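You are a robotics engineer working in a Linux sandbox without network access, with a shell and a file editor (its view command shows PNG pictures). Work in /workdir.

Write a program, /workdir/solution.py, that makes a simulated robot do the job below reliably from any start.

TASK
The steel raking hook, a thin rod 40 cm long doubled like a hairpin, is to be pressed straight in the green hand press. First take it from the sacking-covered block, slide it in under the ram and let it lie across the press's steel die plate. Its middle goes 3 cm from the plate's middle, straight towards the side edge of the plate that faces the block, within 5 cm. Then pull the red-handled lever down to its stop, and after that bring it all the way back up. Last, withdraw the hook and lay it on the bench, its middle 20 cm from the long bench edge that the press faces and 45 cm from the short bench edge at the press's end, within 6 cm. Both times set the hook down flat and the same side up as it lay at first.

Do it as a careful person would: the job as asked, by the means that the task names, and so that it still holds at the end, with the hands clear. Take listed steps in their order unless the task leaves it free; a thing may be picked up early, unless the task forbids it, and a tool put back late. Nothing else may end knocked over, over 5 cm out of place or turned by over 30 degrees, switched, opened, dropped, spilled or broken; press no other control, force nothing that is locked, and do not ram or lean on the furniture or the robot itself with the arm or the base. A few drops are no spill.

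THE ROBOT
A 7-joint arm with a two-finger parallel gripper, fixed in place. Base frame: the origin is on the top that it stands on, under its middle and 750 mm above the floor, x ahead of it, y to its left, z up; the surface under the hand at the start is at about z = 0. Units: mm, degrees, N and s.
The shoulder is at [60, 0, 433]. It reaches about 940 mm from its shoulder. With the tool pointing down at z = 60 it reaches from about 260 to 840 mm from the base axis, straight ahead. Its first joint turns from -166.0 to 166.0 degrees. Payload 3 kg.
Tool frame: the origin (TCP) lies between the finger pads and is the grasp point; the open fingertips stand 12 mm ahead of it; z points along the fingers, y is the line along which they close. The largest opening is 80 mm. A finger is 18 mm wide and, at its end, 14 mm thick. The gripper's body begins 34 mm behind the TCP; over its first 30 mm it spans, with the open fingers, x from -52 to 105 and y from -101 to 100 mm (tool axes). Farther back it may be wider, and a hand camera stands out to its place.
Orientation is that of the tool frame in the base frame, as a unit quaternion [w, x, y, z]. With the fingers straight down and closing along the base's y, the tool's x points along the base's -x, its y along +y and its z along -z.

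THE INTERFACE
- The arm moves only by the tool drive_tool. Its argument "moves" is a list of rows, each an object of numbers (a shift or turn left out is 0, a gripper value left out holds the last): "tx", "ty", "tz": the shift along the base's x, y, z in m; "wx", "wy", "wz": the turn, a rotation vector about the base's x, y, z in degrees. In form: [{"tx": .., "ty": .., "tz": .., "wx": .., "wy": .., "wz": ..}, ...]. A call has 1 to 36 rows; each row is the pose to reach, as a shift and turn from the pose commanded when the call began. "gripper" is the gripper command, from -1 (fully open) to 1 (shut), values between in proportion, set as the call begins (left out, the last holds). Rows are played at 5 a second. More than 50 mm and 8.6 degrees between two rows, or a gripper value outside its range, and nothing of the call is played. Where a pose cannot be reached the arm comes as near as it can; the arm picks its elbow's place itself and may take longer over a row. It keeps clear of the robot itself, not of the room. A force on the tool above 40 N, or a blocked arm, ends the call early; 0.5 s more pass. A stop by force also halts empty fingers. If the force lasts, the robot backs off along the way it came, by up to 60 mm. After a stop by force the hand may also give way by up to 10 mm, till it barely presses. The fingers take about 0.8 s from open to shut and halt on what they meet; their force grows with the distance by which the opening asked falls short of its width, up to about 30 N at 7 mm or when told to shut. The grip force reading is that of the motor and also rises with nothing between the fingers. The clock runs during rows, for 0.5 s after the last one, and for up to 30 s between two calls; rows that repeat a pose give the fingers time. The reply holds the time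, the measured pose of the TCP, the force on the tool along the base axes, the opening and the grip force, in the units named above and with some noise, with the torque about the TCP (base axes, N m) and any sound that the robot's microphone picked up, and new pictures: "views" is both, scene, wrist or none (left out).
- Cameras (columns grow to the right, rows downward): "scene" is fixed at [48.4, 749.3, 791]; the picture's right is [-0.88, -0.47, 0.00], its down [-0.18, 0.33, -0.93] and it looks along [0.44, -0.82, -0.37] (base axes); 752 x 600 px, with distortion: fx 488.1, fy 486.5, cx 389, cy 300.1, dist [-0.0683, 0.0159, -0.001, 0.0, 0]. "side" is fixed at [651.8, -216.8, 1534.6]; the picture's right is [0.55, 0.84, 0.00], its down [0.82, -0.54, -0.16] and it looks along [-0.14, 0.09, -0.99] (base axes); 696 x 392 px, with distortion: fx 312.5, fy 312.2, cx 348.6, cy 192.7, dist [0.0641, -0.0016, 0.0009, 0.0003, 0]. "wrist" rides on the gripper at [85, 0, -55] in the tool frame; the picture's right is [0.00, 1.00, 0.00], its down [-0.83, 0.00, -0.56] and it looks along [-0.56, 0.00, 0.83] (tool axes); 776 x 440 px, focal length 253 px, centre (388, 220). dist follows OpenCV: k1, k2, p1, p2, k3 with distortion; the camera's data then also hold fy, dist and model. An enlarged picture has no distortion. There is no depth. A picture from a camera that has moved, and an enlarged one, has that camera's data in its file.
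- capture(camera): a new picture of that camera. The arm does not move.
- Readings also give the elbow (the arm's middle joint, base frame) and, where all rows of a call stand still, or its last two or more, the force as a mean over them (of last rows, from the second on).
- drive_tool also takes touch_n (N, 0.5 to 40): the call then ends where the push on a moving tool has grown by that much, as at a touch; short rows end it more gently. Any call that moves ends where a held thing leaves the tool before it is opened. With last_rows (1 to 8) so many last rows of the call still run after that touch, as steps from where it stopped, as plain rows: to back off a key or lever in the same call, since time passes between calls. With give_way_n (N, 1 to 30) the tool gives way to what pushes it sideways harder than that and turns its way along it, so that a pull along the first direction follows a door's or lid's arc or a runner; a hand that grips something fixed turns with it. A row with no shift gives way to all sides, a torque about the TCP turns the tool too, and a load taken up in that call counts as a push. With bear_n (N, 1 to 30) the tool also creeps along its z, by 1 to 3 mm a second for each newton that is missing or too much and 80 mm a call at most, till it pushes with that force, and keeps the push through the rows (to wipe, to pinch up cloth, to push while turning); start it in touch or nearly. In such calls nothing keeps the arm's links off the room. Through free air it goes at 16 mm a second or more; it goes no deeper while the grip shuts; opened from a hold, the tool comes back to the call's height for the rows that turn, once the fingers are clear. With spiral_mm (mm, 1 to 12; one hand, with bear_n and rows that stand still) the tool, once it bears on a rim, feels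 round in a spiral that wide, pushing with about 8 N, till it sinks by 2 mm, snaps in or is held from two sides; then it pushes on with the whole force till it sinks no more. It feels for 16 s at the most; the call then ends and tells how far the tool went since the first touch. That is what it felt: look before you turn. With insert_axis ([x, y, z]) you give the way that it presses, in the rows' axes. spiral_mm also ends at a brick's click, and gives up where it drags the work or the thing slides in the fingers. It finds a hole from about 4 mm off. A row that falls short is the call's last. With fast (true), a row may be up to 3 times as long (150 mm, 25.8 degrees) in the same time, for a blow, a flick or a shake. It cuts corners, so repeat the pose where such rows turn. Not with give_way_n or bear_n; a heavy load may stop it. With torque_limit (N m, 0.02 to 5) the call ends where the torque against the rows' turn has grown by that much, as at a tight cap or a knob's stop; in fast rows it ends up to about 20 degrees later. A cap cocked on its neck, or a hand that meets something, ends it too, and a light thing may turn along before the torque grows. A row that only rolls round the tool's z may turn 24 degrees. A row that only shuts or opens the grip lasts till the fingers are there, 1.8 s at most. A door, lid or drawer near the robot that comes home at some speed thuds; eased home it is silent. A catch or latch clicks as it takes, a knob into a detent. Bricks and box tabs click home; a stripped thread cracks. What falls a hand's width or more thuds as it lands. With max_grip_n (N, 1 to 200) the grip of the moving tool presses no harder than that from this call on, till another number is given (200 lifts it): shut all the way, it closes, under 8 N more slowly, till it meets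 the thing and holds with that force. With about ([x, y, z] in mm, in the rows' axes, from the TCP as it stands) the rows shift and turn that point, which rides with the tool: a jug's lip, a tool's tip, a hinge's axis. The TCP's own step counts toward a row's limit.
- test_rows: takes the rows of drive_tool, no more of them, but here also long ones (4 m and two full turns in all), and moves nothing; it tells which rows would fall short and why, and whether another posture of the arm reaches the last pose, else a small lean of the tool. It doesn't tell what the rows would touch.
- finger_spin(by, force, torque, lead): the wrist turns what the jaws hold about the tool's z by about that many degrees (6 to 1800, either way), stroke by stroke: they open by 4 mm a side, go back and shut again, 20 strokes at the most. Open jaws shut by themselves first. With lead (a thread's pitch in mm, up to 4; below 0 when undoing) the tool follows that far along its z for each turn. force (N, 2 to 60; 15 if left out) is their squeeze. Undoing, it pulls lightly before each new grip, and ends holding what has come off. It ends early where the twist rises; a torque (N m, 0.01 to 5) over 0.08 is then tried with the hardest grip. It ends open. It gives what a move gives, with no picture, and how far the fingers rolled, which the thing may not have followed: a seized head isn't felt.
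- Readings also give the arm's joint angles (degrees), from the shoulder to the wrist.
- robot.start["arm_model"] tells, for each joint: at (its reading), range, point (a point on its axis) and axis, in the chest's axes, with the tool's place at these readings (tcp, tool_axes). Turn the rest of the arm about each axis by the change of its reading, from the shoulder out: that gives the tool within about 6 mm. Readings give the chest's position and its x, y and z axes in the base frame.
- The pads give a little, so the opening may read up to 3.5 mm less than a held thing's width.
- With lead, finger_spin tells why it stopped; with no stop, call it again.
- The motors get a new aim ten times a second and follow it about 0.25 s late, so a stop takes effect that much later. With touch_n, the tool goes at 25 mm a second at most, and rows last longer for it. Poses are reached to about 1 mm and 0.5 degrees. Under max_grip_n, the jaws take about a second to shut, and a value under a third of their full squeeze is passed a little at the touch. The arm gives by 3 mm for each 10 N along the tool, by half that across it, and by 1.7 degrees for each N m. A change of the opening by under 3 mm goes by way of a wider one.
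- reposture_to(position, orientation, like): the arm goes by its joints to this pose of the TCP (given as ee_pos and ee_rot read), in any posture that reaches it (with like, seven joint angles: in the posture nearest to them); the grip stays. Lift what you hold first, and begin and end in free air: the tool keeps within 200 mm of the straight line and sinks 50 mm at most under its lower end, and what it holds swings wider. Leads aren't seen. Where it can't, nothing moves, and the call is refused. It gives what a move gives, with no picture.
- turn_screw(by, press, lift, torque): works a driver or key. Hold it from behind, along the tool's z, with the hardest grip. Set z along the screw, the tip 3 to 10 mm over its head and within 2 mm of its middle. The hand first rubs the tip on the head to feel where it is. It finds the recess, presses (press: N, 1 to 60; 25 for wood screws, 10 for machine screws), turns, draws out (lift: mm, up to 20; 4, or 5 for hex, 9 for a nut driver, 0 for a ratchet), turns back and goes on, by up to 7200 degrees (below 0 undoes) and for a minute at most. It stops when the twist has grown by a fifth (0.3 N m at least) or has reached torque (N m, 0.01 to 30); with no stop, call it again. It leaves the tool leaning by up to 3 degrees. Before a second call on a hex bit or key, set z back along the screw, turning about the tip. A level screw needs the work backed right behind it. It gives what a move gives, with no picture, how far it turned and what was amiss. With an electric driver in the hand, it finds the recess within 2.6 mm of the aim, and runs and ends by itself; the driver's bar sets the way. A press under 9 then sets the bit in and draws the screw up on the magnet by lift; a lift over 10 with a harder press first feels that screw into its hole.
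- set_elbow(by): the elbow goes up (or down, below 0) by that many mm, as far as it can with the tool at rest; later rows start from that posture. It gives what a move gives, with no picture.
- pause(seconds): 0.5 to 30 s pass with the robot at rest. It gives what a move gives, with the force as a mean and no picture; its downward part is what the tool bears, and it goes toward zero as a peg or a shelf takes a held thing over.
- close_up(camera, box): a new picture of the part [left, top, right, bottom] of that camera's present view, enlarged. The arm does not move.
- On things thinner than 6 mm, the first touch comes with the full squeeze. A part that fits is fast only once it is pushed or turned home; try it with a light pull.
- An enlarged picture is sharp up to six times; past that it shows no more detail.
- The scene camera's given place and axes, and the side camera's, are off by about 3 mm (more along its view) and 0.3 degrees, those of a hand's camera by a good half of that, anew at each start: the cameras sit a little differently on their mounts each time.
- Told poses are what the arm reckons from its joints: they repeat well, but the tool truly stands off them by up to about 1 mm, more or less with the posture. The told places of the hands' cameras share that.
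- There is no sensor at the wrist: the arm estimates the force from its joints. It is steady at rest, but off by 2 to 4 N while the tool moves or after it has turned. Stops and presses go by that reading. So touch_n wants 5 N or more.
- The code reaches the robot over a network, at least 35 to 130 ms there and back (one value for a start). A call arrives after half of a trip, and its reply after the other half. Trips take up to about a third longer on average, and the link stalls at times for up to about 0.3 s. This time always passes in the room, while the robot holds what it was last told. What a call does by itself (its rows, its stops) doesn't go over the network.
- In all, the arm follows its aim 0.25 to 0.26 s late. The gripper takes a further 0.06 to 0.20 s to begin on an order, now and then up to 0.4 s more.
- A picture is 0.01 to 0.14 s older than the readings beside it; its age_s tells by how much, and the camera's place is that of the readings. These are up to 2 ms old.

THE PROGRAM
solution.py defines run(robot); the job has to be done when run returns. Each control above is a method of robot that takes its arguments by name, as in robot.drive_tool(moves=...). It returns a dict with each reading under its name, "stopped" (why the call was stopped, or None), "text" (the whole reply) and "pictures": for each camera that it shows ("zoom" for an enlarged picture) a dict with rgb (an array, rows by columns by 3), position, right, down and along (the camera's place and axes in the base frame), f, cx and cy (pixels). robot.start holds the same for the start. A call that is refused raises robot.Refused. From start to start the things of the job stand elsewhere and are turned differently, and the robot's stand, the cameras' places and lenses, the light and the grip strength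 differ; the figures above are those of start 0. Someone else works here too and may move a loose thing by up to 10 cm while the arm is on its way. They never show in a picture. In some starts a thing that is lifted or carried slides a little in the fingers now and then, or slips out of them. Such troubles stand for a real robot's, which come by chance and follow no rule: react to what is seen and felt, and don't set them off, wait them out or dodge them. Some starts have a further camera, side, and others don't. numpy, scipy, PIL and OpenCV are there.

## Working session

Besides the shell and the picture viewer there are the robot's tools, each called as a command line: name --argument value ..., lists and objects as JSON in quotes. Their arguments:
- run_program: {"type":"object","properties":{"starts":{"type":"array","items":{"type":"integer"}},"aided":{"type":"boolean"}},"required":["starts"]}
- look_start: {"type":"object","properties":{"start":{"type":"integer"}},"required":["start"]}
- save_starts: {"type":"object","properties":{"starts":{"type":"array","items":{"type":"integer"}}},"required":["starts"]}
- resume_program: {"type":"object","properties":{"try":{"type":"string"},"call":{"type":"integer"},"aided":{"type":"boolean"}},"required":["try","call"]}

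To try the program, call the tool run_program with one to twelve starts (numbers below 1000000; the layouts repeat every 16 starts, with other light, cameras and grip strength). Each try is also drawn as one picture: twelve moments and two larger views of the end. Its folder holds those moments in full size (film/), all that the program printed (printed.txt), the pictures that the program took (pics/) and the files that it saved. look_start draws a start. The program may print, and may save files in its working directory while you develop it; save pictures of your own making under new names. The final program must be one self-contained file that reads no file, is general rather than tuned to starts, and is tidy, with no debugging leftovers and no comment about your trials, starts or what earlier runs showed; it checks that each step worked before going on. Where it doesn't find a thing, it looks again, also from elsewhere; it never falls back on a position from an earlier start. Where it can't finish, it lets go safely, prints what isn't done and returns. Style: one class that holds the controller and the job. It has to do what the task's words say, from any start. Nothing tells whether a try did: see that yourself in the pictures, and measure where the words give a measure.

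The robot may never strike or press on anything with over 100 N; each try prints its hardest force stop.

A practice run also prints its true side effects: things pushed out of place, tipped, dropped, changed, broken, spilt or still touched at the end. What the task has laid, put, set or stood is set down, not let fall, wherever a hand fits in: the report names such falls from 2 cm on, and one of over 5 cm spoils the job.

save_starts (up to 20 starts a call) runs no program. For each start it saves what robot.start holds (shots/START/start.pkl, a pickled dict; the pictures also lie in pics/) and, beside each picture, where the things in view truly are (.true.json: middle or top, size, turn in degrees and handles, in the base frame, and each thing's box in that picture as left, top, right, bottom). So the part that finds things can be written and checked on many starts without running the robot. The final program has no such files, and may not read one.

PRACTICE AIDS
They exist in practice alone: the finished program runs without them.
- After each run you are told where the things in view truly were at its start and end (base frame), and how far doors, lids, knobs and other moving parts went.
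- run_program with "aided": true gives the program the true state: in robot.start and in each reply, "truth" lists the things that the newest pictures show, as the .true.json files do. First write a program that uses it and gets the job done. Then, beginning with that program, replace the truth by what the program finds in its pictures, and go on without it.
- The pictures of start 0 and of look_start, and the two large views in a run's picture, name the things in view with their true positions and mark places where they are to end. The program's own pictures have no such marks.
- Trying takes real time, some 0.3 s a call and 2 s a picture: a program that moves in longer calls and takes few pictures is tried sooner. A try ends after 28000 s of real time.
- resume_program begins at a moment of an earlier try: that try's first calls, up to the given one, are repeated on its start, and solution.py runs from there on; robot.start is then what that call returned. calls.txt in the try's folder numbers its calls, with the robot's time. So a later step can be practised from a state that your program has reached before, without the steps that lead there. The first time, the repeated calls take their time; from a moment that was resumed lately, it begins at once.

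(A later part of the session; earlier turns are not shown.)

```bash
cd /workdir; ls; ls src dev; wc -l src/*; cat dev/mk.sh; ls runs | tail -20
```

```text
dev
old
pics
runs
shots
solution.py
src
start0
dev:
base.py
clr.py
clr2.py
clr3.py
e1.py
e2.py
e3.py
e4.py
e5.py
e6.py
e7.py
e8.py
e9.py
g.py
kin.py
lib.py
mk.sh
trace.py
v.py
x_shuttle.py

src:
00_head.py
10_move.py
20_see.py
25_press.py
30_hook.py
50_find.py
60_hook.py
70_lever.py
80_job.py
  150 src/00_head.py
  115 src/10_move.py
   66 src/20_see.py
  143 src/25_press.py
  115 src/30_hook.py
  111 src/50_find.py
  145 src/60_hook.py
   74 src/70_lever.py
   93 src/80_job.py
 1012 total
cd /workdir; cat src/*.py > solution.py; [ "$1" = final ] || cat dev/trace.py >> solution.py; python -c "import solution" && rm -rf __pycache__
014_start0
015_start24
015_start25
015_start26
015_start27
015_start28
015_start29
015_start30
015_start31
016_start24
016_start25
016_start26
016_start27
016_start28
016_start29
016_start30
017_start25
018_start25
019_start25
020_start27
```

```bash
cd /workdir; cat src/00_head.py src/10_move.py src/20_see.py
```

```text
"""Press the raking hook straight in the hand press and lay it on the bench.

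Lengths are in mm, angles in degrees, poses are 4 x 4 matrices.
Press frame: origin in the middle of the die plate's top, x to the side of the
lever, y towards the column, z up.
Hook frame: origin in its middle, x from the loop to the tips, z up.
"""
import cv2
import numpy as np
from scipy.spatial.transform import Rotation

# The job.
DIE_OFFSET = 30.0
FROM_LONG_EDGE = 200.0
FROM_SHORT_EDGE = 450.0

# The hook: one half of the rod's centre line, from the loop's end to a tip.
ROD_RADIUS = 3.0
LOOP = [(-191.8, 4.5), (-186.0, 11.8), (-174.0, 16.0)]
LEG = [(-174.0, 16.4), (-148.0, 17.1), (-40.0, 14.5), (60.0, 11.7), (195.0, 7.3)]

# The press, in its own frame; boxes are (low corner, high corner).
DIE_HEIGHT = 62.0
FOOT = ((-115, -98, -62), (115, 237, -30))
DIE = ((-85, -65, -30), (85, 65, 0))
STOPS = [(np.minimum(a * side, b * side), np.maximum(a * side, b * side))
         for a, b in (((64, 22, 0), (74, 44, 8)), ((24, 46, 0), (58, 58, 8)))
         for side in np.array([(1, 1, 1), (1, -1, 1), (-1, 1, 1), (-1, -1, 1)])]
FRAME = [((-70, -24, 85), (70, 24, 115)), ((-24, -24, 110), (24, 24, 410)),
         ((-48, -60, 170), (48, 225, 305)), ((-48, 110, -30), (48, 225, 305))]
PIVOT = np.array([68.0, 78.0, 248.0])
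LEVER_LEAN = 15.0
HANDLE = (270.0, 380.0)

# The hand takes both legs: at the balance point to carry the hook, further back to slide it.
BALANCE = -3.0
REAR = -100.0
OPENING = 60.0
TIP_GRIP = 9.0
DEEP_GRIP = 6.0

# The hook's middle in the press frame: x while the grip is changed, y and z on the way there.
OUTSIDE = -140.0
FORECOURT = -170.0
OVER_STOPS = 30.0

# The elbow leans away from the block, which keeps the wrist off its corner when the hand is low.
ELBOW_ASIDE = 25.0

# The log brightness above which a picture shows no detail.
GLARE = 5.48


def pose(at=(0, 0, 0), yaw=0.0, pitch=0.0, roll=0.0):
    """A shift, then turns about z, the new y and the new x."""
    result = np.eye(4)
    result[:3, :3] = Rotation.from_euler("ZYX", [yaw, pitch, roll], degrees=True).as_matrix()
    result[:3, 3] = at
    return result


def angles(frame):
    """Yaw, pitch and roll of a pose."""
    return Rotation.from_matrix(frame[:3, :3]).as_euler("ZYX", degrees=True)


def apply(frame, points):
    return np.asarray(points, float) @ frame[:3, :3].T + frame[:3, 3]


def inverse(frame):
    return np.linalg.inv(frame)


def unit(vectors):
    return vectors / np.linalg.norm(vectors, axis=-1, keepdims=True)


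def wrap(angle):
    return (angle + 180.0) % 360.0 - 180.0


def bearing(vector):
    return np.degrees(np.arctan2(vector[1], vector[0]))


def level(frame):
    """The same place and heading, without any tilt."""
    return pose(frame[:3, 3], angles(frame)[0])


def raised(frame, height):
    return pose((0, 0, height)) @ frame


def hand(at, yaw=0.0):
    """A tool pose with the fingers down and the camera looking along the yaw."""
    return pose(at, yaw, 180.0)


def twist(tool):
    """The hand's heading against the arm's; the wrist allows about -115 to 205."""
    return wrap(bearing(tool[:, 1]) - bearing(tool[:, 3]) - 135.0) + 45.0


def change(start, goal):
    """Shift and rotation vector, in the base axes, that lead from one pose to another."""
    return goal[:3, 3] - start[:3, 3], Rotation.from_matrix(goal[:3, :3] @ start[:3, :3].T).as_rotvec(degrees=True)


def between(start, goal, share):
    shift, spin = change(start, goal)
    result = pose(start[:3, 3] + share * shift)
    result[:3, :3] = Rotation.from_rotvec(share * spin, degrees=True).as_matrix() @ start[:3, :3]
    return result


def project(picture, points):
    """Pixels (column, row) of points in the base frame; negative where out of sight."""
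    ray = np.asarray(points, float) - picture["position"]
    depth = ray @ picture["along"]
    ahead = depth > 1.0
    depth = np.where(ahead, depth, 1.0)
    x, y = ray @ picture["right"] / depth, ray @ picture["down"] / depth
    if picture.get("dist") is not None:
        k1, k2, p1, p2, k3 = picture["dist"]
        r2 = x * x + y * y
        ahead &= r2 < 2.5
        gain = 1 + r2 * (k1 + r2 * (k2 + r2 * k3))
        x, y = (x * gain + 2 * p1 * x * y + p2 * (r2 + 2 * x * x),
                y * gain + p1 * (r2 + 2 * y * y) + 2 * p2 * x * y)
    pixels = np.stack([picture["cx"] + picture["f"] * x,
                       picture["cy"] + picture.get("fy", picture["f"]) * y], -1) - 0.5
    return np.where(ahead[..., None], pixels, -1e4)


def sample(image, picture, points):
    """Values of an image at the pixels of these points; NaN outside of it."""
    pixels = project(picture, points).astype(np.float32)
    rows = pixels.reshape(-1, pixels.shape[-2], 2)
    values = cv2.remap(image, rows, None, cv2.INTER_LINEAR,
                       borderMode=cv2.BORDER_CONSTANT, borderValue=(np.nan,) * 4)
    return values.reshape(pixels.shape[:-1] + image.shape[2:])


def grid(xs, ys, z):
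    x, y = np.meshgrid(xs, ys)
    return np.stack([x, y, np.full(x.shape, float(z))], -1)


class HookPressing:
    """The controller and the job. A step that goes wrong raises RuntimeError and is tried anew."""

    def __init__(self, robot):
        self.robot = robot
        self.state = robot.start
        self.aim = self.tool
        self.press = None
        self.bench_goal = None
        self.hook = None
        self.block_height = DIE_HEIGHT
        self.held = None
        self.way_back = None

    # ------------------------------------------------------------ moving and looking

    @property
    def tool(self):
        result = pose(self.state["ee_pos"])
        result[:3, :3] = Rotation.from_quat(np.roll(self.state["ee_rot"], -1)).as_matrix()
        return result

    @property
    def gap(self):
        return self.state["finger_gap"]

    def in_press(self, frame):
        return inverse(self.press) @ frame

    def is_at(self, goal):
        shift, spin = np.linalg.norm(change(self.tool, goal), axis=1)
        return shift < 6 and spin < 3

    def drive(self, *goals, step=40.0, turn=7.0, **options):
        """Move through these poses in straight lines; gives the reason of an early stop, if any."""
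        path = []
        for start, goal in zip((self.aim,) + goals, goals):
            shift, spin = np.linalg.norm(change(start, goal), axis=1)
            count = int(max(shift / step, spin / turn)) + 1
            path += [between(start, goal, (i + 1) / count) for i in range(count)]
        while path:
            part, path = path[:36], path[36:]
            rows = [dict(zip(("tx", "ty", "tz", "wx", "wy", "wz"), np.r_[shift / 1000, spin].tolist()))
                    for shift, spin in (change(self.aim, goal) for goal in part)]
            self.state = self.robot.drive_tool(moves=rows, **options)
            if not self.state["stopped"] and not self.is_at(part[-1]):
                self.aim = part[-1]
                return "the arm does not reach its goal"
            self.aim = self.tool
            if self.state["stopped"]:
                return self.state["stopped"]
        return None

    def move(self, *goals, **options):
        """Like drive, but the last pose has to be reached."""
        stopped = self.drive(*goals, **options)
        if stopped:
            raise RuntimeError(stopped)

    def travel(self, goal, **options):
        """Move through free air, round the base and the way round that the wrist allows, ending downward."""
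        above = raised(goal, np.clip(min(self.aim[2, 3], 400) - goal[2, 3], 0, 120))
        halfway = between(self.aim, above, 0.5)
        if abs(twist(goal) - twist(self.aim)) > 120:
            halfway = hand(halfway[:3, 3], bearing(halfway[:, 3]) + (twist(goal) + twist(self.aim)) / 2)
        halfway[:2, 3] *= max(1.0, 330 / np.linalg.norm(halfway[:2, 3]))
        self.move(halfway, above, goal, **options)

    def rise(self, height):
        """Go straight up, unless the tool is at least this high already."""
        if self.tool[2, 3] < height - 5:
            self.move(raised(self.tool, height - self.tool[2, 3]))

    def feel_down(self, lowest, back=1.0):
        """Go down, at most to this height, till something is felt twice at one place; then back off a little."""
        for _ in range(4):
            height = self.tool[2, 3]
            if not self.drive(raised(self.tool, lowest - height), step=2.5, touch_n=6) or height - self.tool[2, 3] < 1:
                break
        self.move(raised(self.tool, back))

    def set_fingers(self, opening, force=200):
        """Open or shut the fingers to this width, and wait till they are there."""
        for _ in range(3):
            if not self.drive(*[self.tool] * (5 if opening else 8), gripper=1 - opening / 40, max_grip_n=force):
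                break

    def reposture(self, goal, like):
        orientation = np.roll(Rotation.from_matrix(goal[:3, :3]).as_quat(), 1)
        self.state = self.robot.reposture_to(position=goal[:3, 3].tolist(), orientation=orientation.tolist(), like=like)
        self.aim = self.tool
        if self.state["stopped"]:
            raise RuntimeError(self.state["stopped"])

    def lean_elbow(self, aside):
        """Lean the elbow by this angle to the right of the arm, with the tool at the same pose."""
        joints = self.state["joint angles"]
        if abs(joints[2] - aside) > 10:
            self.reposture(self.tool, [bearing(self.tool[:, 3]) - aside, 15, aside, joints[3],
                                       -aside, joints[5], aside - twist(self.tool)])

    def look(self):
        return self.prepare(self.robot.capture(camera="wrist")["pictures"]["wrist"], self.tool, self.gap)

    def zoom(self, view, point, factor):
        """An enlarged picture of the present view around a point."""
        size = np.array(view["grey"].shape[::-1], float)
        corner = np.clip(project(view, point) - size / factor / 2, 0, size - size / factor)
        box = np.r_[corner, corner + size / factor].astype(int).tolist()
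        return self.prepare(self.robot.close_up(camera="wrist", box=box)["pictures"]["zoom"], self.tool, self.gap)

    def look_from(self, goal):
        self.travel(goal)
        return self.look()

    # ------------------------------------------------------------ fitting models to pictures

    @staticmethod
    def prepare(picture, tool=None, gap=80.0):
        """Add a picture's log brightness, blanked where the own hand hides the view."""
        view = dict(picture)
        for key in ("position", "right", "down", "along"):
            view[key] = np.asarray(view[key], float)
        rgb = np.array(view["rgb"], np.float32)
        if tool is not None:
            hidden = np.zeros(rgb.shape[:2], np.uint8)
            parts = [((-30, 20), (-100, 100), (-45, -35))]
            for side in (-1, 1):
                inner = gap / 2 - 1
                parts.append(((-10, 10), (side * inner, side * (inner + 17)), (-14, 13)))
                parts.append(((-12, 12), (side * (inner + 3), side * (inner + 30)), (-40, -10)))
            for xs, ys, zs in parts:
                corners = apply(tool, [(x, y, z) for x in xs for y in ys for z in zs])
                pixels = np.round(project(view, corners)).astype(np.int32)
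                cv2.fillConvexPoly(hidden, cv2.convexHull(pixels), 1)
            rgb[hidden > 0] = np.nan
        view["colour"] = np.log(rgb + 12)
        view["grey"] = np.log(rgb.mean(2) + 12)
        return view

    @staticmethod
    def seen_from(view, frame):
        """The same view with its camera given in another frame."""
        axes = {key: view[key] @ frame[:3, :3] for key in ("right", "down", "along")}
        return {**view, **axes, "position": apply(inverse(frame), view["position"])}

    @staticmethod
    def profiles(image, view, pieces, offsets):
        """Mean profile across each piece as this view shows it, and the direction across."""
        middles = pieces.mean(1)
        across = unit(np.cross(pieces[:, 1] - pieces[:, 0], middles - view["position"]))
        share = np.linspace(0.04, 0.96, 12)[None, :, None]
        line = pieces[:, :1] * (1 - share) + pieces[:, 1:] * share
        points = line[:, :, None] + across[:, None, None] * offsets[:, None]
        return sample(image, view, points).mean(1), across

    @staticmethod
    def peaks(offsets, response, spread):
        """Place and height of each row's peak, near ones preferred."""
        best = np.argmax(response * np.exp(-0.5 * (offsets / spread) ** 2), 1)
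        height = response[np.arange(len(best)), best]
        near = np.abs(offsets - offsets[best][:, None]) < 2.1
        weight = np.maximum(response - 0.7 * height[:, None], 0) * near + 1e-9 * near
        return (weight * offsets).sum(1) / weight.sum(1), height

    @staticmethod
    def settle(start, current, marks, freedom, scale):
        """The pose that brings model points to their measured places, held loosely to the start."""
        points, across, goal, weights = (np.concatenate(column) for column in zip(*marks))
        freedom = np.asarray(freedom, float)
        for _ in range(6):
            miss = goal - (apply(current, points) * across).sum(1)
            local = across @ current[:3, :3]
            slopes = np.c_[local, np.radians(np.cross(points, local))[:, ::-1]]
            trust = weights ** 2 / (scale ** 2 + miss ** 2)
            gone = inverse(start) @ current
            step = np.linalg.solve(slopes.T * trust @ slopes + np.diag(freedom ** -2.0),
                                   slopes.T @ (trust * miss) - np.r_[gone[:3, 3], angles(gone)] / freedom ** 2)
            current = current @ pose(step[:3], *step[3:])
        return current
```

```bash
cd /workdir; cat src/30_hook.py src/50_find.py
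```

```text
    # ------------------------------------------------------------ seeing the hook

    @staticmethod
    def hook_pieces():
        """The hook's centre line as short straight pieces; the last five are the loop."""
        along, half = np.array(LEG).T
        marks = np.linspace(along[0], along[-1], 16)
        leg = np.c_[marks, np.interp(marks, along, half), 0 * marks]
        bend = np.c_[LOOP, np.zeros(len(LOOP))]
        mirror = (1, -1, 1)
        lines = [leg * mirror, leg, np.r_[bend[::-1] * mirror, bend]]
        return np.concatenate([np.stack([line[:-1], line[1:]], 1) for line in lines])

    def hook_guesses(self, view, centre, reach, heights, count=5):
        """Level poses at which thin ridges in the picture line up as a hairpin."""
        eye = view["position"]
        drops = eye[2] - np.asarray(heights, float)
        drop = np.sqrt(drops.max() * drops.min())
        pixel = max(1.0, 0.85 * drop / view["f"])
        marks = np.arange(-reach - 230, reach + 230, pixel)
        plan = sample(view["grey"], view, grid(centre[0] + marks, centre[1] + marks, eye[2] - drop))
        unseen = cv2.dilate(np.isnan(plan).astype(np.uint8), np.ones((7, 7), np.uint8)) > 0
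        plan = np.nan_to_num(plan, nan=4.0)
        x, y = np.meshgrid(np.arange(-12.0, 13), np.arange(-12.0, 13))
        ridges = []
        for turn in np.radians(np.arange(0, 180, 15)):
            along, across = x * np.cos(turn) + y * np.sin(turn), y * np.cos(turn) - x * np.sin(turn)
            bell = np.exp(-along ** 2 / 40 - across ** 2 / 2.6)
            kernel = bell * (across ** 2 - (bell * across ** 2).sum() / bell.sum())
            ridges.append(np.abs(cv2.filter2D(plan, -1, kernel)))
        ridges = np.array(ridges)
        clutter = cv2.blur(ridges.mean(0), (15, 15)) + 0.05
        ridges = np.clip(1.7 * (ridges / clutter - 1.2), 0, 7) * ~unseen
        maps = [cv2.dilate(np.round(r).astype(np.uint8), np.ones((3, 3), np.uint8))[::2, ::2] for r in ridges]
        cell, size = 2 * pixel, maps[0].shape[0]
        pieces = self.hook_pieces()
        middles, steps = pieces.mean(1), pieces[:, 1] - pieces[:, 0]
        bearings = np.degrees(np.arctan2(steps[:, 1], steps[:, 0]))
        levels = np.geomspace(drops.min(), drops.max(), int(np.log(drops.max() / drops.min()) / 0.07) + 2)
        rim = int(200 * drop / drops.min() / cell) + 1
        maps = [np.pad(m, rim) for m in maps]
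        found = []
        for yaw in np.arange(-180, 180, 1.5):
            turned = apply(pose(yaw=yaw), middles)
            channels = np.round((bearings + yaw) / 15).astype(int) % 12
            for level in levels:
                shifts = rim + np.round(turned[:, :2] * drop / level / cell).astype(int)
                total = np.zeros((size, size), np.uint8)
                for channel, (i, j) in zip(channels, shifts):
                    total += maps[channel][j:j + size, i:i + size]
                _, score, _, (i, j) = cv2.minMaxLoc(total)
                spot = np.array([centre[0] + marks[2 * i], centre[1] + marks[2 * j], eye[2] - drop])
                found.append((score, yaw, spot, eye + (spot - eye) * level / drop))
        guesses = []
        for score, yaw, spot, middle in sorted(found, key=lambda item: -item[0]):
            if all(abs(wrap(yaw - y)) > 4 or np.linalg.norm(spot - s) > 25 for y, s, _ in guesses):
                guesses.append((yaw, spot, middle))
                if len(guesses) == count:
                    break
        return [pose(middle, yaw) for yaw, _, middle in guesses]

    def rod_responses(self, view, pieces):
        """How much like a round rod the picture looks beside each piece, and which pieces can be seen."""
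        offsets = np.arange(-15, 15.1, 0.5)
        profile, across = self.profiles(view["grey"], view, pieces, offsets)
        seen = np.nan_to_num(profile[:, np.abs(offsets) < 4.1].mean(1), nan=GLARE) < GLARE
        slope = np.nan_to_num(cv2.GaussianBlur(np.gradient(profile, axis=1), (3, 1), 0))
        window = np.clip(5.0 - np.abs(np.arange(-4.5, 4.6, 0.5)), 0, 2)[None] / 2
        rising = cv2.filter2D(np.maximum(slope, 0), -1, window)
        falling = cv2.filter2D(np.maximum(-slope, 0), -1, window)
        response = np.sqrt(np.maximum(rising * falling, 0))
        return offsets[8:-8], response[:, 8:-8], across, seen

    def hook_marks(self, view, hook, spread):
        """Where one view shows the pieces of a hook that is about at this pose."""
        pieces = self.hook_pieces()
        offsets, response, across, seen = self.rod_responses(view, apply(hook, pieces))
        shift, height = self.peaks(offsets, response, spread)
        shift[-5:], height[-5:] = self.peaks(offsets, response[-5:], 2 * spread)
        middles = pieces.mean(1)
        goal = (apply(hook, middles) * across).sum(1) + shift
        return middles[seen], across[seen], goal[seen], np.clip(height / 0.2, 0, 1)[seen]

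    def fit_hook(self, views, start, freedom=(30, 30, 30, 8, 1, 2), spreads=(7, 5, 3.5, 2.5, 2)):
        """Refine a pose of the hook; also gives how well the worst view agrees."""
        hook = start
        for spread in spreads:
            marks = [self.hook_marks(view, hook, spread) for view in views]
            hook = self.settle(start, hook, marks, freedom, 0.3 * spread)
        return hook, min(self.hook_match(view, hook) for view in views)

    def spot_hook(self, view, centre, reach, heights):
        """The best hook in one view within reach of a centre, and how well it fits."""
        fits = [self.fit_hook([view], guess) for guess in self.hook_guesses(view, centre, reach, heights)]
        fits = [(hook, match) for hook, match in fits if heights[0] - 50 < hook[2, 3] < heights[1] + 50]
        best = max((match for _, match in fits), default=0.0)
        return next((fit for fit in fits if fit[1] > best - 0.05), (None, 0.0))

    def merge_hook(self, views, hooks):
        """One pose in space from the poses that fit single views."""
        marks = [self.hook_marks(view, hook, 2.0) for view, hook in zip(views, hooks)]
        freedom = (30, 30, 50, 8, 10, 20)
        hook = hooks[-1]
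        for scale in (10.0, 3.0, 1.0):
            hook = self.settle(hooks[-1], hook, marks, freedom, scale)
        return self.fit_hook(views, hook, freedom, (2.5, 2))

    def hook_match(self, view, hook):
        """Share of the hook's visible pieces that the view shows where the pose puts them."""
        offsets, response, _, seen = self.rod_responses(view, apply(hook, self.hook_pieces()))
        shift, height = self.peaks(offsets, response, 12.0)
        fits = (np.abs(shift) < 1.8) & (height > 0.06)
        close_by = np.linalg.norm(view["position"] - hook[:3, 3]) < 130
        return fits[seen].sum() / max(seen.sum(), 5 if close_by else 14)


    # ------------------------------------------------------------ finding things

    @staticmethod
    def overhead(spot, height):
        """A tool pose within easy reach from which the hand camera looks down on a spot."""
        reach = np.clip(np.linalg.norm(spot[:2]) - 130, 330, 620)
        return hand((*(unit(spot[:2]) * reach), height), bearing(spot))

    def find_press(self):
        """Find the press by its colours, then measure its die plate from close by."""
        views = [self.prepare(picture) for picture in self.robot.start["pictures"].values()]
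        guess, _ = self.press_guess(views)
        for swing in (0, 40, -40, 80, -80):
            views.append(self.look_from(self.overhead(apply(pose(yaw=swing), guess[:3, 3]), 740)))
            guess, score = self.press_guess(views)
            if score < 0.4:
                continue
            near = [self.look_from(guess @ hand((-270, -190, 390), 25))]
            press = self.vote_press(near, guess)
            near.append(self.look_from(press @ hand((-200, -160, 230), 35)))
            press = self.vote_press(near, press)
            close = [self.zoom(near[-1], press[:3, 3], 2.2)]
            near.append(self.look_from(press @ hand((-240, 0, 230))))
            close.append(self.zoom(near[-1], press[:3, 3], 2.2))
            press, _ = self.fit_die(near, self.vote_press(near, press))
            press, match = self.fit_die(close, press)
            if match > 0.42:
                self.press = pose((*press[:2, 3], DIE_HEIGHT), angles(press)[0])
                return
            self.rise(600)
        raise RuntimeError("the press is nowhere to be seen")

    def find_bench_goal(self):
        """Measure the two bench edges at the press's end, and from them where the hook is to lie."""
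        views = []
        for place, yaw in (((-220, -230, 400), -20), ((-40, -360, 330), -15),
                           ((-150, -400, 260), 0), ((-80, -220, 470), -30)):
            views.append(self.look_from(self.press @ hand(place, yaw)))
            if len(views) < 2:
                continue
            long_edge = self.bench_edge(views[-2:], -90, (-100, 300))
            short_edge = self.bench_edge(views[-2:], 0, (-440, -140))
            if long_edge and short_edge and abs(long_edge[0] @ short_edge[0]) < 0.05:
                spot = np.linalg.solve([long_edge[0], short_edge[0]],
                                       [long_edge[1] - FROM_LONG_EDGE, short_edge[1] - FROM_SHORT_EDGE])
                self.bench_goal = self.press @ pose((*spot, ROD_RADIUS - DIE_HEIGHT))
                return
        raise RuntimeError("the bench's edges are not to be seen")

    def clears_press(self, tool, margin):
        """Whether the hand at this pose keeps a margin from the press."""
        body = [(x, y, z) for x in range(-52, 106, 26) for y in range(-100, 101, 25) for z in range(-34, -250, -20)]
        fingers = [(x, y, z) for x in (-9, 9) for y in (-45, -25, 25, 45) for z in (-15, 5)]
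        points = apply(self.in_press(tool), body + fingers)[:, None]
        boxes = np.array([FOOT, DIE] + FRAME)
        return not ((points > boxes[:, 0] - margin) & (points < boxes[:, 1] + margin)).all(2).any()

    def off_press(self, tool, margin):
        """This tool pose, drawn back and up till the hand keeps a margin from the press."""
        while not self.clears_press(tool, margin):
            tool = pose(self.press[:3, :3] @ (-15, 0, 5)) @ tool
        return tool

    def view_point(self, hook, side):
        """A tool pose above one side of a hook, clear of the press and the block."""
        stand = level(hook) @ hand((-115, 75 * side, 200), -14 * side)
        if not -100 < twist(stand) < 190:
            stand = level(hook) @ hand((115, 75 * side, 200), 180 + 14 * side)
        stand[:2, 3] *= np.clip(np.linalg.norm(stand[:2, 3]), 300, 780) / np.linalg.norm(stand[:2, 3])
        stand[2, 3] = max(stand[2, 3], self.block_height + 60)
        return self.off_press(stand, 40)

    def measure_hook(self, guess):
        """The pose of a hook near this one, from a look on either side of it; None if it is not there."""
        for _ in range(3):
            views, hooks = [], []
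            for side in (1, -1):
                stand = self.view_point(guess, side)
                self.rise(stand[2, 3])
                views.append(self.look_from(stand))
                hook, match = self.spot_hook(self.seen_from(views[-1], guess), (0, 0), 140, (-30, 30))
                if match < 0.55:
                    return None
                hooks.append(guess @ hook)
                guess = hooks[-1]
            hook, match = self.merge_hook(views, hooks)
            if match > 0.55:
                return hook
        return None

    def search_hook(self):
        """Look for the hook from high up: round its last place or beside the press, then all round."""
        first = apply(self.press, (-500, 100, 0)) if self.hook is None else self.hook[:3, 3]
        spots = [apply(pose(yaw=yaw), (reach, 0, 0)) for reach in (460, 740) for yaw in range(-75, 76, 30)]
        for spot in [first] + sorted(spots, key=lambda other: np.linalg.norm(other - first)):
            self.rise(540)
            self.travel(self.overhead(spot, 560))
            self.lean_elbow(0)
            wide = self.look()
            guess, match = self.spot_hook(wide, spot, 250, (ROD_RADIUS, 250))
            if match < 0.65:
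                guess, match = self.spot_hook(self.zoom(wide, (*spot[:2], 100), 1.6), spot, 250, (ROD_RADIUS, 250))
            hook = self.measure_hook(guess) if match > 0.55 else None
            if hook is not None:
                return hook
        raise RuntimeError("the hook is nowhere to be seen")

    def find_hook(self):
        hook = None if self.hook is None else self.measure_hook(self.hook)
        self.hook = self.search_hook() if hook is None else hook
```

```bash
cd /workdir; cat src/60_hook.py src/70_lever.py src/80_job.py
```

```text
    # ------------------------------------------------------------ handling the hook

    def resting(self, x, y=0.0, yaw=0.0, share=1.0):
        """The hook on the die plate with its middle at x.

        Too far out to balance there, it slopes from the plate's edge down to the bench;
        share is the part of that slope that it has.
        """
        edge = DIE[0][0]
        slope = np.degrees(np.arcsin(DIE_HEIGHT / (edge - x - LOOP[0][0]))) if x + BALANCE < edge else 0.0
        return self.press @ pose((edge, y, 0), yaw, -slope * share) @ pose((x - edge, 0, ROD_RADIUS))

    def place_on_die(self):
        """The arguments of resting that fit the hook, or None if it does not rest between the stops."""
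        hook = self.in_press(self.hook)
        along = (DIE[0][0] - hook[0, 3]) / max(hook[0, 0], 0.5)
        place = (DIE[0][0] - along, apply(hook, (along, 0, 0))[1], angles(hook)[0])
        if not (-120 < along < 150 and abs(place[1]) < 14 and abs(place[2]) < 7):
            return None
        shift, spin = np.linalg.norm(change(self.resting(*place), self.hook), axis=1)
        return place if shift < 15 and spin < 9 else None

    def check_grip(self):
        if not 25 < self.gap < 42 or self.state["grip_force"] < 5:
            raise RuntimeError("the fingers do not hold both legs of the hook")

    def take(self, along):
        """Come down on the hook and shut the fingers on both its legs at this place."""
        place = self.place_on_die()
        hook = self.hook if place is None else self.resting(*place)
        grip = hand((along, 0, TIP_GRIP if place is None else DEEP_GRIP))
        if not self.clears_press(hook @ grip, 3):
            raise RuntimeError("the press is in the way of the hand")
        above = raised(hook @ grip, max(70, self.block_height + 70 - hook[2, 3]))
        self.travel(self.off_press(above, 100), gripper=1 - OPENING / 40)
        self.lean_elbow(ELBOW_ASIDE)
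        self.move(above, raised(hook @ grip, 120), step=20)
        self.move(raised(hook @ grip, 70), touch_n=15)
        seen, match = self.fit_hook([self.look()], self.hook, (1, 5, 4, 2, 0.5, 1))
        if match < 0.6 or np.linalg.norm(seen[:3, 3] - self.hook[:3, 3]) > 14:
            raise RuntimeError("the hook has moved")
        if place is None:
            hook = seen
        self.move(raised(hook @ grip, 18), touch_n=10)
        if place is None:
            self.feel_down((hook @ grip)[2, 3] - 7, 0.3 + (OPENING - 32) / 2 * abs(hook[2, 1]))
        else:
            self.move(hook @ grip, step=4, touch_n=10)
        self.set_fingers(0)
        self.check_grip()
        self.held = inverse(grip)
        self.hook = self.tool @ self.held

    def watch_held(self):
        """See how the hook, held at its balance point, now sits in the fingers."""
        view = self.look()
        pinch = self.hook @ pose((BALANCE, 0, 0))
        for droop in (0, 4, -4, 8, -8):
            start = pinch @ pose(pitch=droop) @ pose((-BALANCE, 0, 0))
            hook, match = self.fit_hook([view], start, (0.5, 3, 3, 2, 5, 2), (3.5, 2.5, 2, 2))
            if match > 0.75:
                self.hook = hook @ pose((0, 0, -apply(inverse(pinch) @ hook, (BALANCE, 0, 0))[2]))
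                self.held = inverse(self.tool) @ self.hook
                break
        if match <= 0.75 or abs((self.held[:3, 0] @ (0, 0, 1))) > 0.12:
            raise RuntimeError("the hook hangs askew in the fingers")

    def carry(self, *goals, step=25.0, **options):
        """Move the held hook through these poses of its own."""
        try:
            self.move(*[goal @ inverse(self.held) for goal in goals], step=step, turn=step / 5, **options)
        finally:
            self.hook = self.tool @ self.held
        self.check_grip()

    def set_down(self, goal):
        """Lower the held hook to this pose till it is felt to rest, and let go."""
        self.carry(raised(goal, 12), step=10)
        self.feel_down(self.tool[2, 3] - 14)
        self.hook = self.tool @ self.held
        if self.hook[2, 3] > goal[2, 3] + 8:
            raise RuntimeError("something is in the way under the hook")
        self.release()

    def release(self):
        self.set_fingers(OPENING)
        self.held = None

    def within_grasp(self, hook, along, margin=4):
        return self.clears_press(hook @ hand((along, 0, TIP_GRIP)), margin)

    def pull_clear(self):
        """Draw a hook that lies too near the press for the hand back along its own length."""
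        along = next((along for along in (-70, REAR, -130, -160) if self.within_grasp(self.hook, along)), REAR)
        self.take(along)
        goal = raised(self.hook, 2)
        while not self.within_grasp(goal, BALANCE, 20):
            goal = pose(-10 * level(goal)[:3, 0]) @ goal
        self.carry(goal, step=5, touch_n=15)
        self.release()

    def fetch(self):
        """Take the hook at its balance point and bring it, level, to the front of the press."""
        self.take(BALANCE)
        x, y, z = self.in_press(self.hook)[:3, 3]
        if x > -280 and y < 100 and z < OVER_STOPS:
            self.carry(self.press @ pose((min(x, OUTSIDE), y, OVER_STOPS), angles(self.in_press(self.hook))[0]), step=8)
            self.watch_held()
            self.carry(self.press @ pose((OUTSIDE, FORECOURT, OVER_STOPS)), step=20)
            return
        self.carry(raised(self.hook, 30), step=12)
        self.watch_held()
        height = max(self.hook[2, 3], self.block_height + 30)
        self.carry(raised(level(self.hook), height - self.hook[2, 3]))
        over = self.press @ pose((-310, FORECOURT, height - DIE_HEIGHT))
        self.carry(between(self.hook, over, 0.5), over, self.press @ pose((OUTSIDE, FORECOURT, OVER_STOPS)))

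    def rest_on_die(self):
        """Bring the hook's tips in under the ram and rest it on the plate's edge, to change the grip."""
        self.watch_held()
        self.carry(self.press @ pose((OUTSIDE, FORECOURT, OVER_STOPS)), self.press @ pose((OUTSIDE, 0, OVER_STOPS)))
        self.watch_held()
        self.set_down(self.resting(OUTSIDE))

    def slide_in(self):
        """Hold the hook near its loop, lift that end level and slide it to its place."""
        x, y, yaw = self.place_on_die()
        self.take(min(REAR, REAR - DIE_OFFSET - x))
        self.carry(self.resting(x, y / 2, yaw / 2, 0.5), raised(self.resting(x, share=0), 1), step=8)
        self.carry(raised(self.resting(-DIE_OFFSET), 0.5), step=5, touch_n=12)
        self.release()

    def slide_out(self):
        """Hold the hook near its loop, draw it out from under the ram and lower that end to the bench."""
        self.take(min(REAR, REAR - DIE_OFFSET - self.place_on_die()[0]))
        self.carry(raised(self.resting(OUTSIDE, share=0), 1), step=5, touch_n=12)
        self.carry(self.resting(OUTSIDE, share=0.5), self.resting(OUTSIDE), step=6)
        self.release()

    def lay_on_bench(self):
        goal = self.bench_goal
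        self.carry(raised(goal, self.hook[2, 3] - goal[2, 3]), raised(goal, 35))
        self.watch_held()
        self.set_down(goal)

    # ------------------------------------------------------------ working the lever

    def lever_grip(self, turn):
        """The tool's pose on the red handle, from the side, with the lever pulled by this angle."""
        lever = self.press @ pose(PIVOT, roll=turn - LEVER_LEAN)
        return lever @ pose((0, 0, HANDLE[0] + 22), 180, -90) @ pose(pitch=8)

    def lever_stand(self):
        """The tool's pose beside the press from which it sees the lever's whole way."""
        return raised(self.lever_grip(0) @ pose((0, 0, -330)), 80)

    def lever_turn(self):
        """By how much the lever is pulled, if the hand is on its handle."""
        _, y, z = self.in_press(self.tool)[:3, 3] - PIVOT
        return LEVER_LEAN - np.degrees(np.arctan2(y, z))

    def see_lever(self):
        """By how much the hand camera shows the lever to be pulled."""
        view = self.look()
        turns = np.arange(-10.0, 100)
        radii = np.linspace(HANDLE[0] + 15, HANDLE[1] - 15, 9)
        points = apply(self.press, [self.lever_point(radii, turn) for turn in turns])
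        red = np.nan_to_num(sample(self.colours(view), view, points))[..., 1].mean(1)
        if red.max() < 0.3:
            raise RuntimeError("the lever's handle is not to be seen")
        return max(0.0, turns[red > 0.6 * red.max()].mean())

    def swing_lever(self, direction, force):
        """Turn the held lever down (1) or up (-1), slowly near its stops, till it goes no further."""
        ladder = np.r_[-3:4:0.4, 4:78:2.5, 78:92:0.4][::direction]
        for _ in range(4):
            start = self.lever_turn()
            turns = ladder[(ladder - start) * direction > 0]
            self.drive(*[self.lever_grip(turn) for turn in turns], step=20, touch_n=force)
            if self.gap < 20:
                raise RuntimeError("the handle has slipped from the fingers")
            if abs(self.lever_turn() - start) < 1.5:
                break
        return self.lever_turn()

    def work_lever(self):
        """Pull the lever down to its stop and bring it back up."""
        self.travel(self.press @ hand((-340, 0, 260)), gripper=-1)
        self.rise(620)
        self.way_back = (self.tool, self.state["joint angles"])
        wrist_on_its_side = [bearing(self.lever_grip(0)[:, 3]) + 35, 0, -10, 100, -110, 50, -70]
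        self.reposture(self.lever_stand(), wrist_on_its_side)
        grip = self.lever_grip(self.see_lever())
        self.move(grip @ pose((0, 0, -90)))
        self.move(grip, step=15)
        self.set_fingers(0, force=15)
        if not 24 < self.gap < 36:
            raise RuntimeError("the fingers do not hold the handle")
        lowest = self.swing_lever(1, 26)
        self.swing_lever(-1, 18)
        self.leave_lever()
        left_at = self.see_lever()
        self.turn_hand_down()
        if lowest < 75:
            raise RuntimeError("the lever does not go down to its stop")
        if left_at > 3:
            raise RuntimeError("the lever does not stay up")
        print(f"lever pulled by {lowest:.0f} degrees and brought back up")

    def leave_lever(self):
        self.set_fingers(80)
        if self.in_press(self.tool)[0, 3] > PIVOT[0] - 80:
            self.move(self.tool @ pose((0, 0, -90)), step=20)
        self.move(self.lever_stand())

    def turn_hand_down(self):
        self.reposture(*self.way_back)
        self.way_back = None

    # ------------------------------------------------------------ the job

    def die_miss(self):
        """How far the hook lies from its place across the die plate."""
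        place = self.place_on_die()
        return np.inf if place is None else np.hypot(place[0] + DIE_OFFSET, place[1])

    def load_press(self):
        """Get the hook to its place on the die plate, from wherever it is seen to lie."""
        for _ in range(7):
            self.find_hook()
            self.block_height = max(self.block_height, self.hook[2, 3])
            if self.die_miss() < 18:
                print(f"hook lies across the die plate, {self.die_miss():.0f} mm from its place")
                return
            if self.place_on_die() is not None:
                self.slide_in()
            elif not self.within_grasp(self.hook, BALANCE):
                self.pull_clear()
            else:
                self.fetch()
                self.rest_on_die()
        raise RuntimeError("the hook does not stay on the die plate")

    def press_hook(self):
        """Work the lever, and see that the hook still lies under the ram."""
        self.work_lever()
        self.find_hook()
        if self.die_miss() > 35:
            self.load_press()
            raise RuntimeError("the hook had left its place under the ram")

    def unload_press(self):
        """Get the hook to its place on the bench, from wherever it is seen to lie."""
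        for _ in range(7):
            self.find_hook()
            miss = np.linalg.norm(self.hook[:3, 3] - self.bench_goal[:3, 3])
            if miss < 25 and self.hook[2, 2] > 0.99:
                print(f"hook lies on the bench, {miss:.0f} mm from its place")
                return
            place = self.place_on_die()
            if place is not None and place[0] > OUTSIDE + 12:
                self.slide_out()
            elif not self.within_grasp(self.hook, BALANCE):
                self.pull_clear()
            else:
                self.fetch()
                self.lay_on_bench()
        raise RuntimeError("the hook does not stay at its place on the bench")

    def let_go(self):
        """After a mishap: bring up the lever or set down the hook, and lift the open hand clear."""
        if self.way_back is not None:
            if 20 < self.gap < 40:
                self.swing_lever(-1, 18)
            self.leave_lever()
            self.turn_hand_down()
        elif self.held is not None and self.gap > 2:
            self.feel_down(5)
        self.release()
        self.rise(self.block_height + 80)

    def works(self, step):
        try:
            step()
        except (RuntimeError, self.robot.Refused) as trouble:
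            print(f"{step.__name__}: {trouble}")
            return False
        return True

    def attempt(self, step, tries):
        """Run a step till it works, letting go after each mishap; tells whether it did."""
        for _ in range(tries):
            if self.works(step):
                return True
            if not any(self.works(self.let_go) for _ in range(3)):
                break
        return False

    def run(self):
        steps = [(self.find_press, 2, "find the press"),
                 (self.find_bench_goal, 2, "find the bench's edges"),
                 (self.load_press, 7, "lay the hook across the die plate"),
                 (self.press_hook, 3, "pull the lever down and bring it back up"),
                 (self.unload_press, 7, "lay the hook on the bench")]
        while steps and self.attempt(*steps[0][:2]):
            steps.pop(0)
        print("not done: " + "; ".join(name for _, _, name in steps) if steps else "done")


def run(robot):
    HookPressing(robot).run()
```

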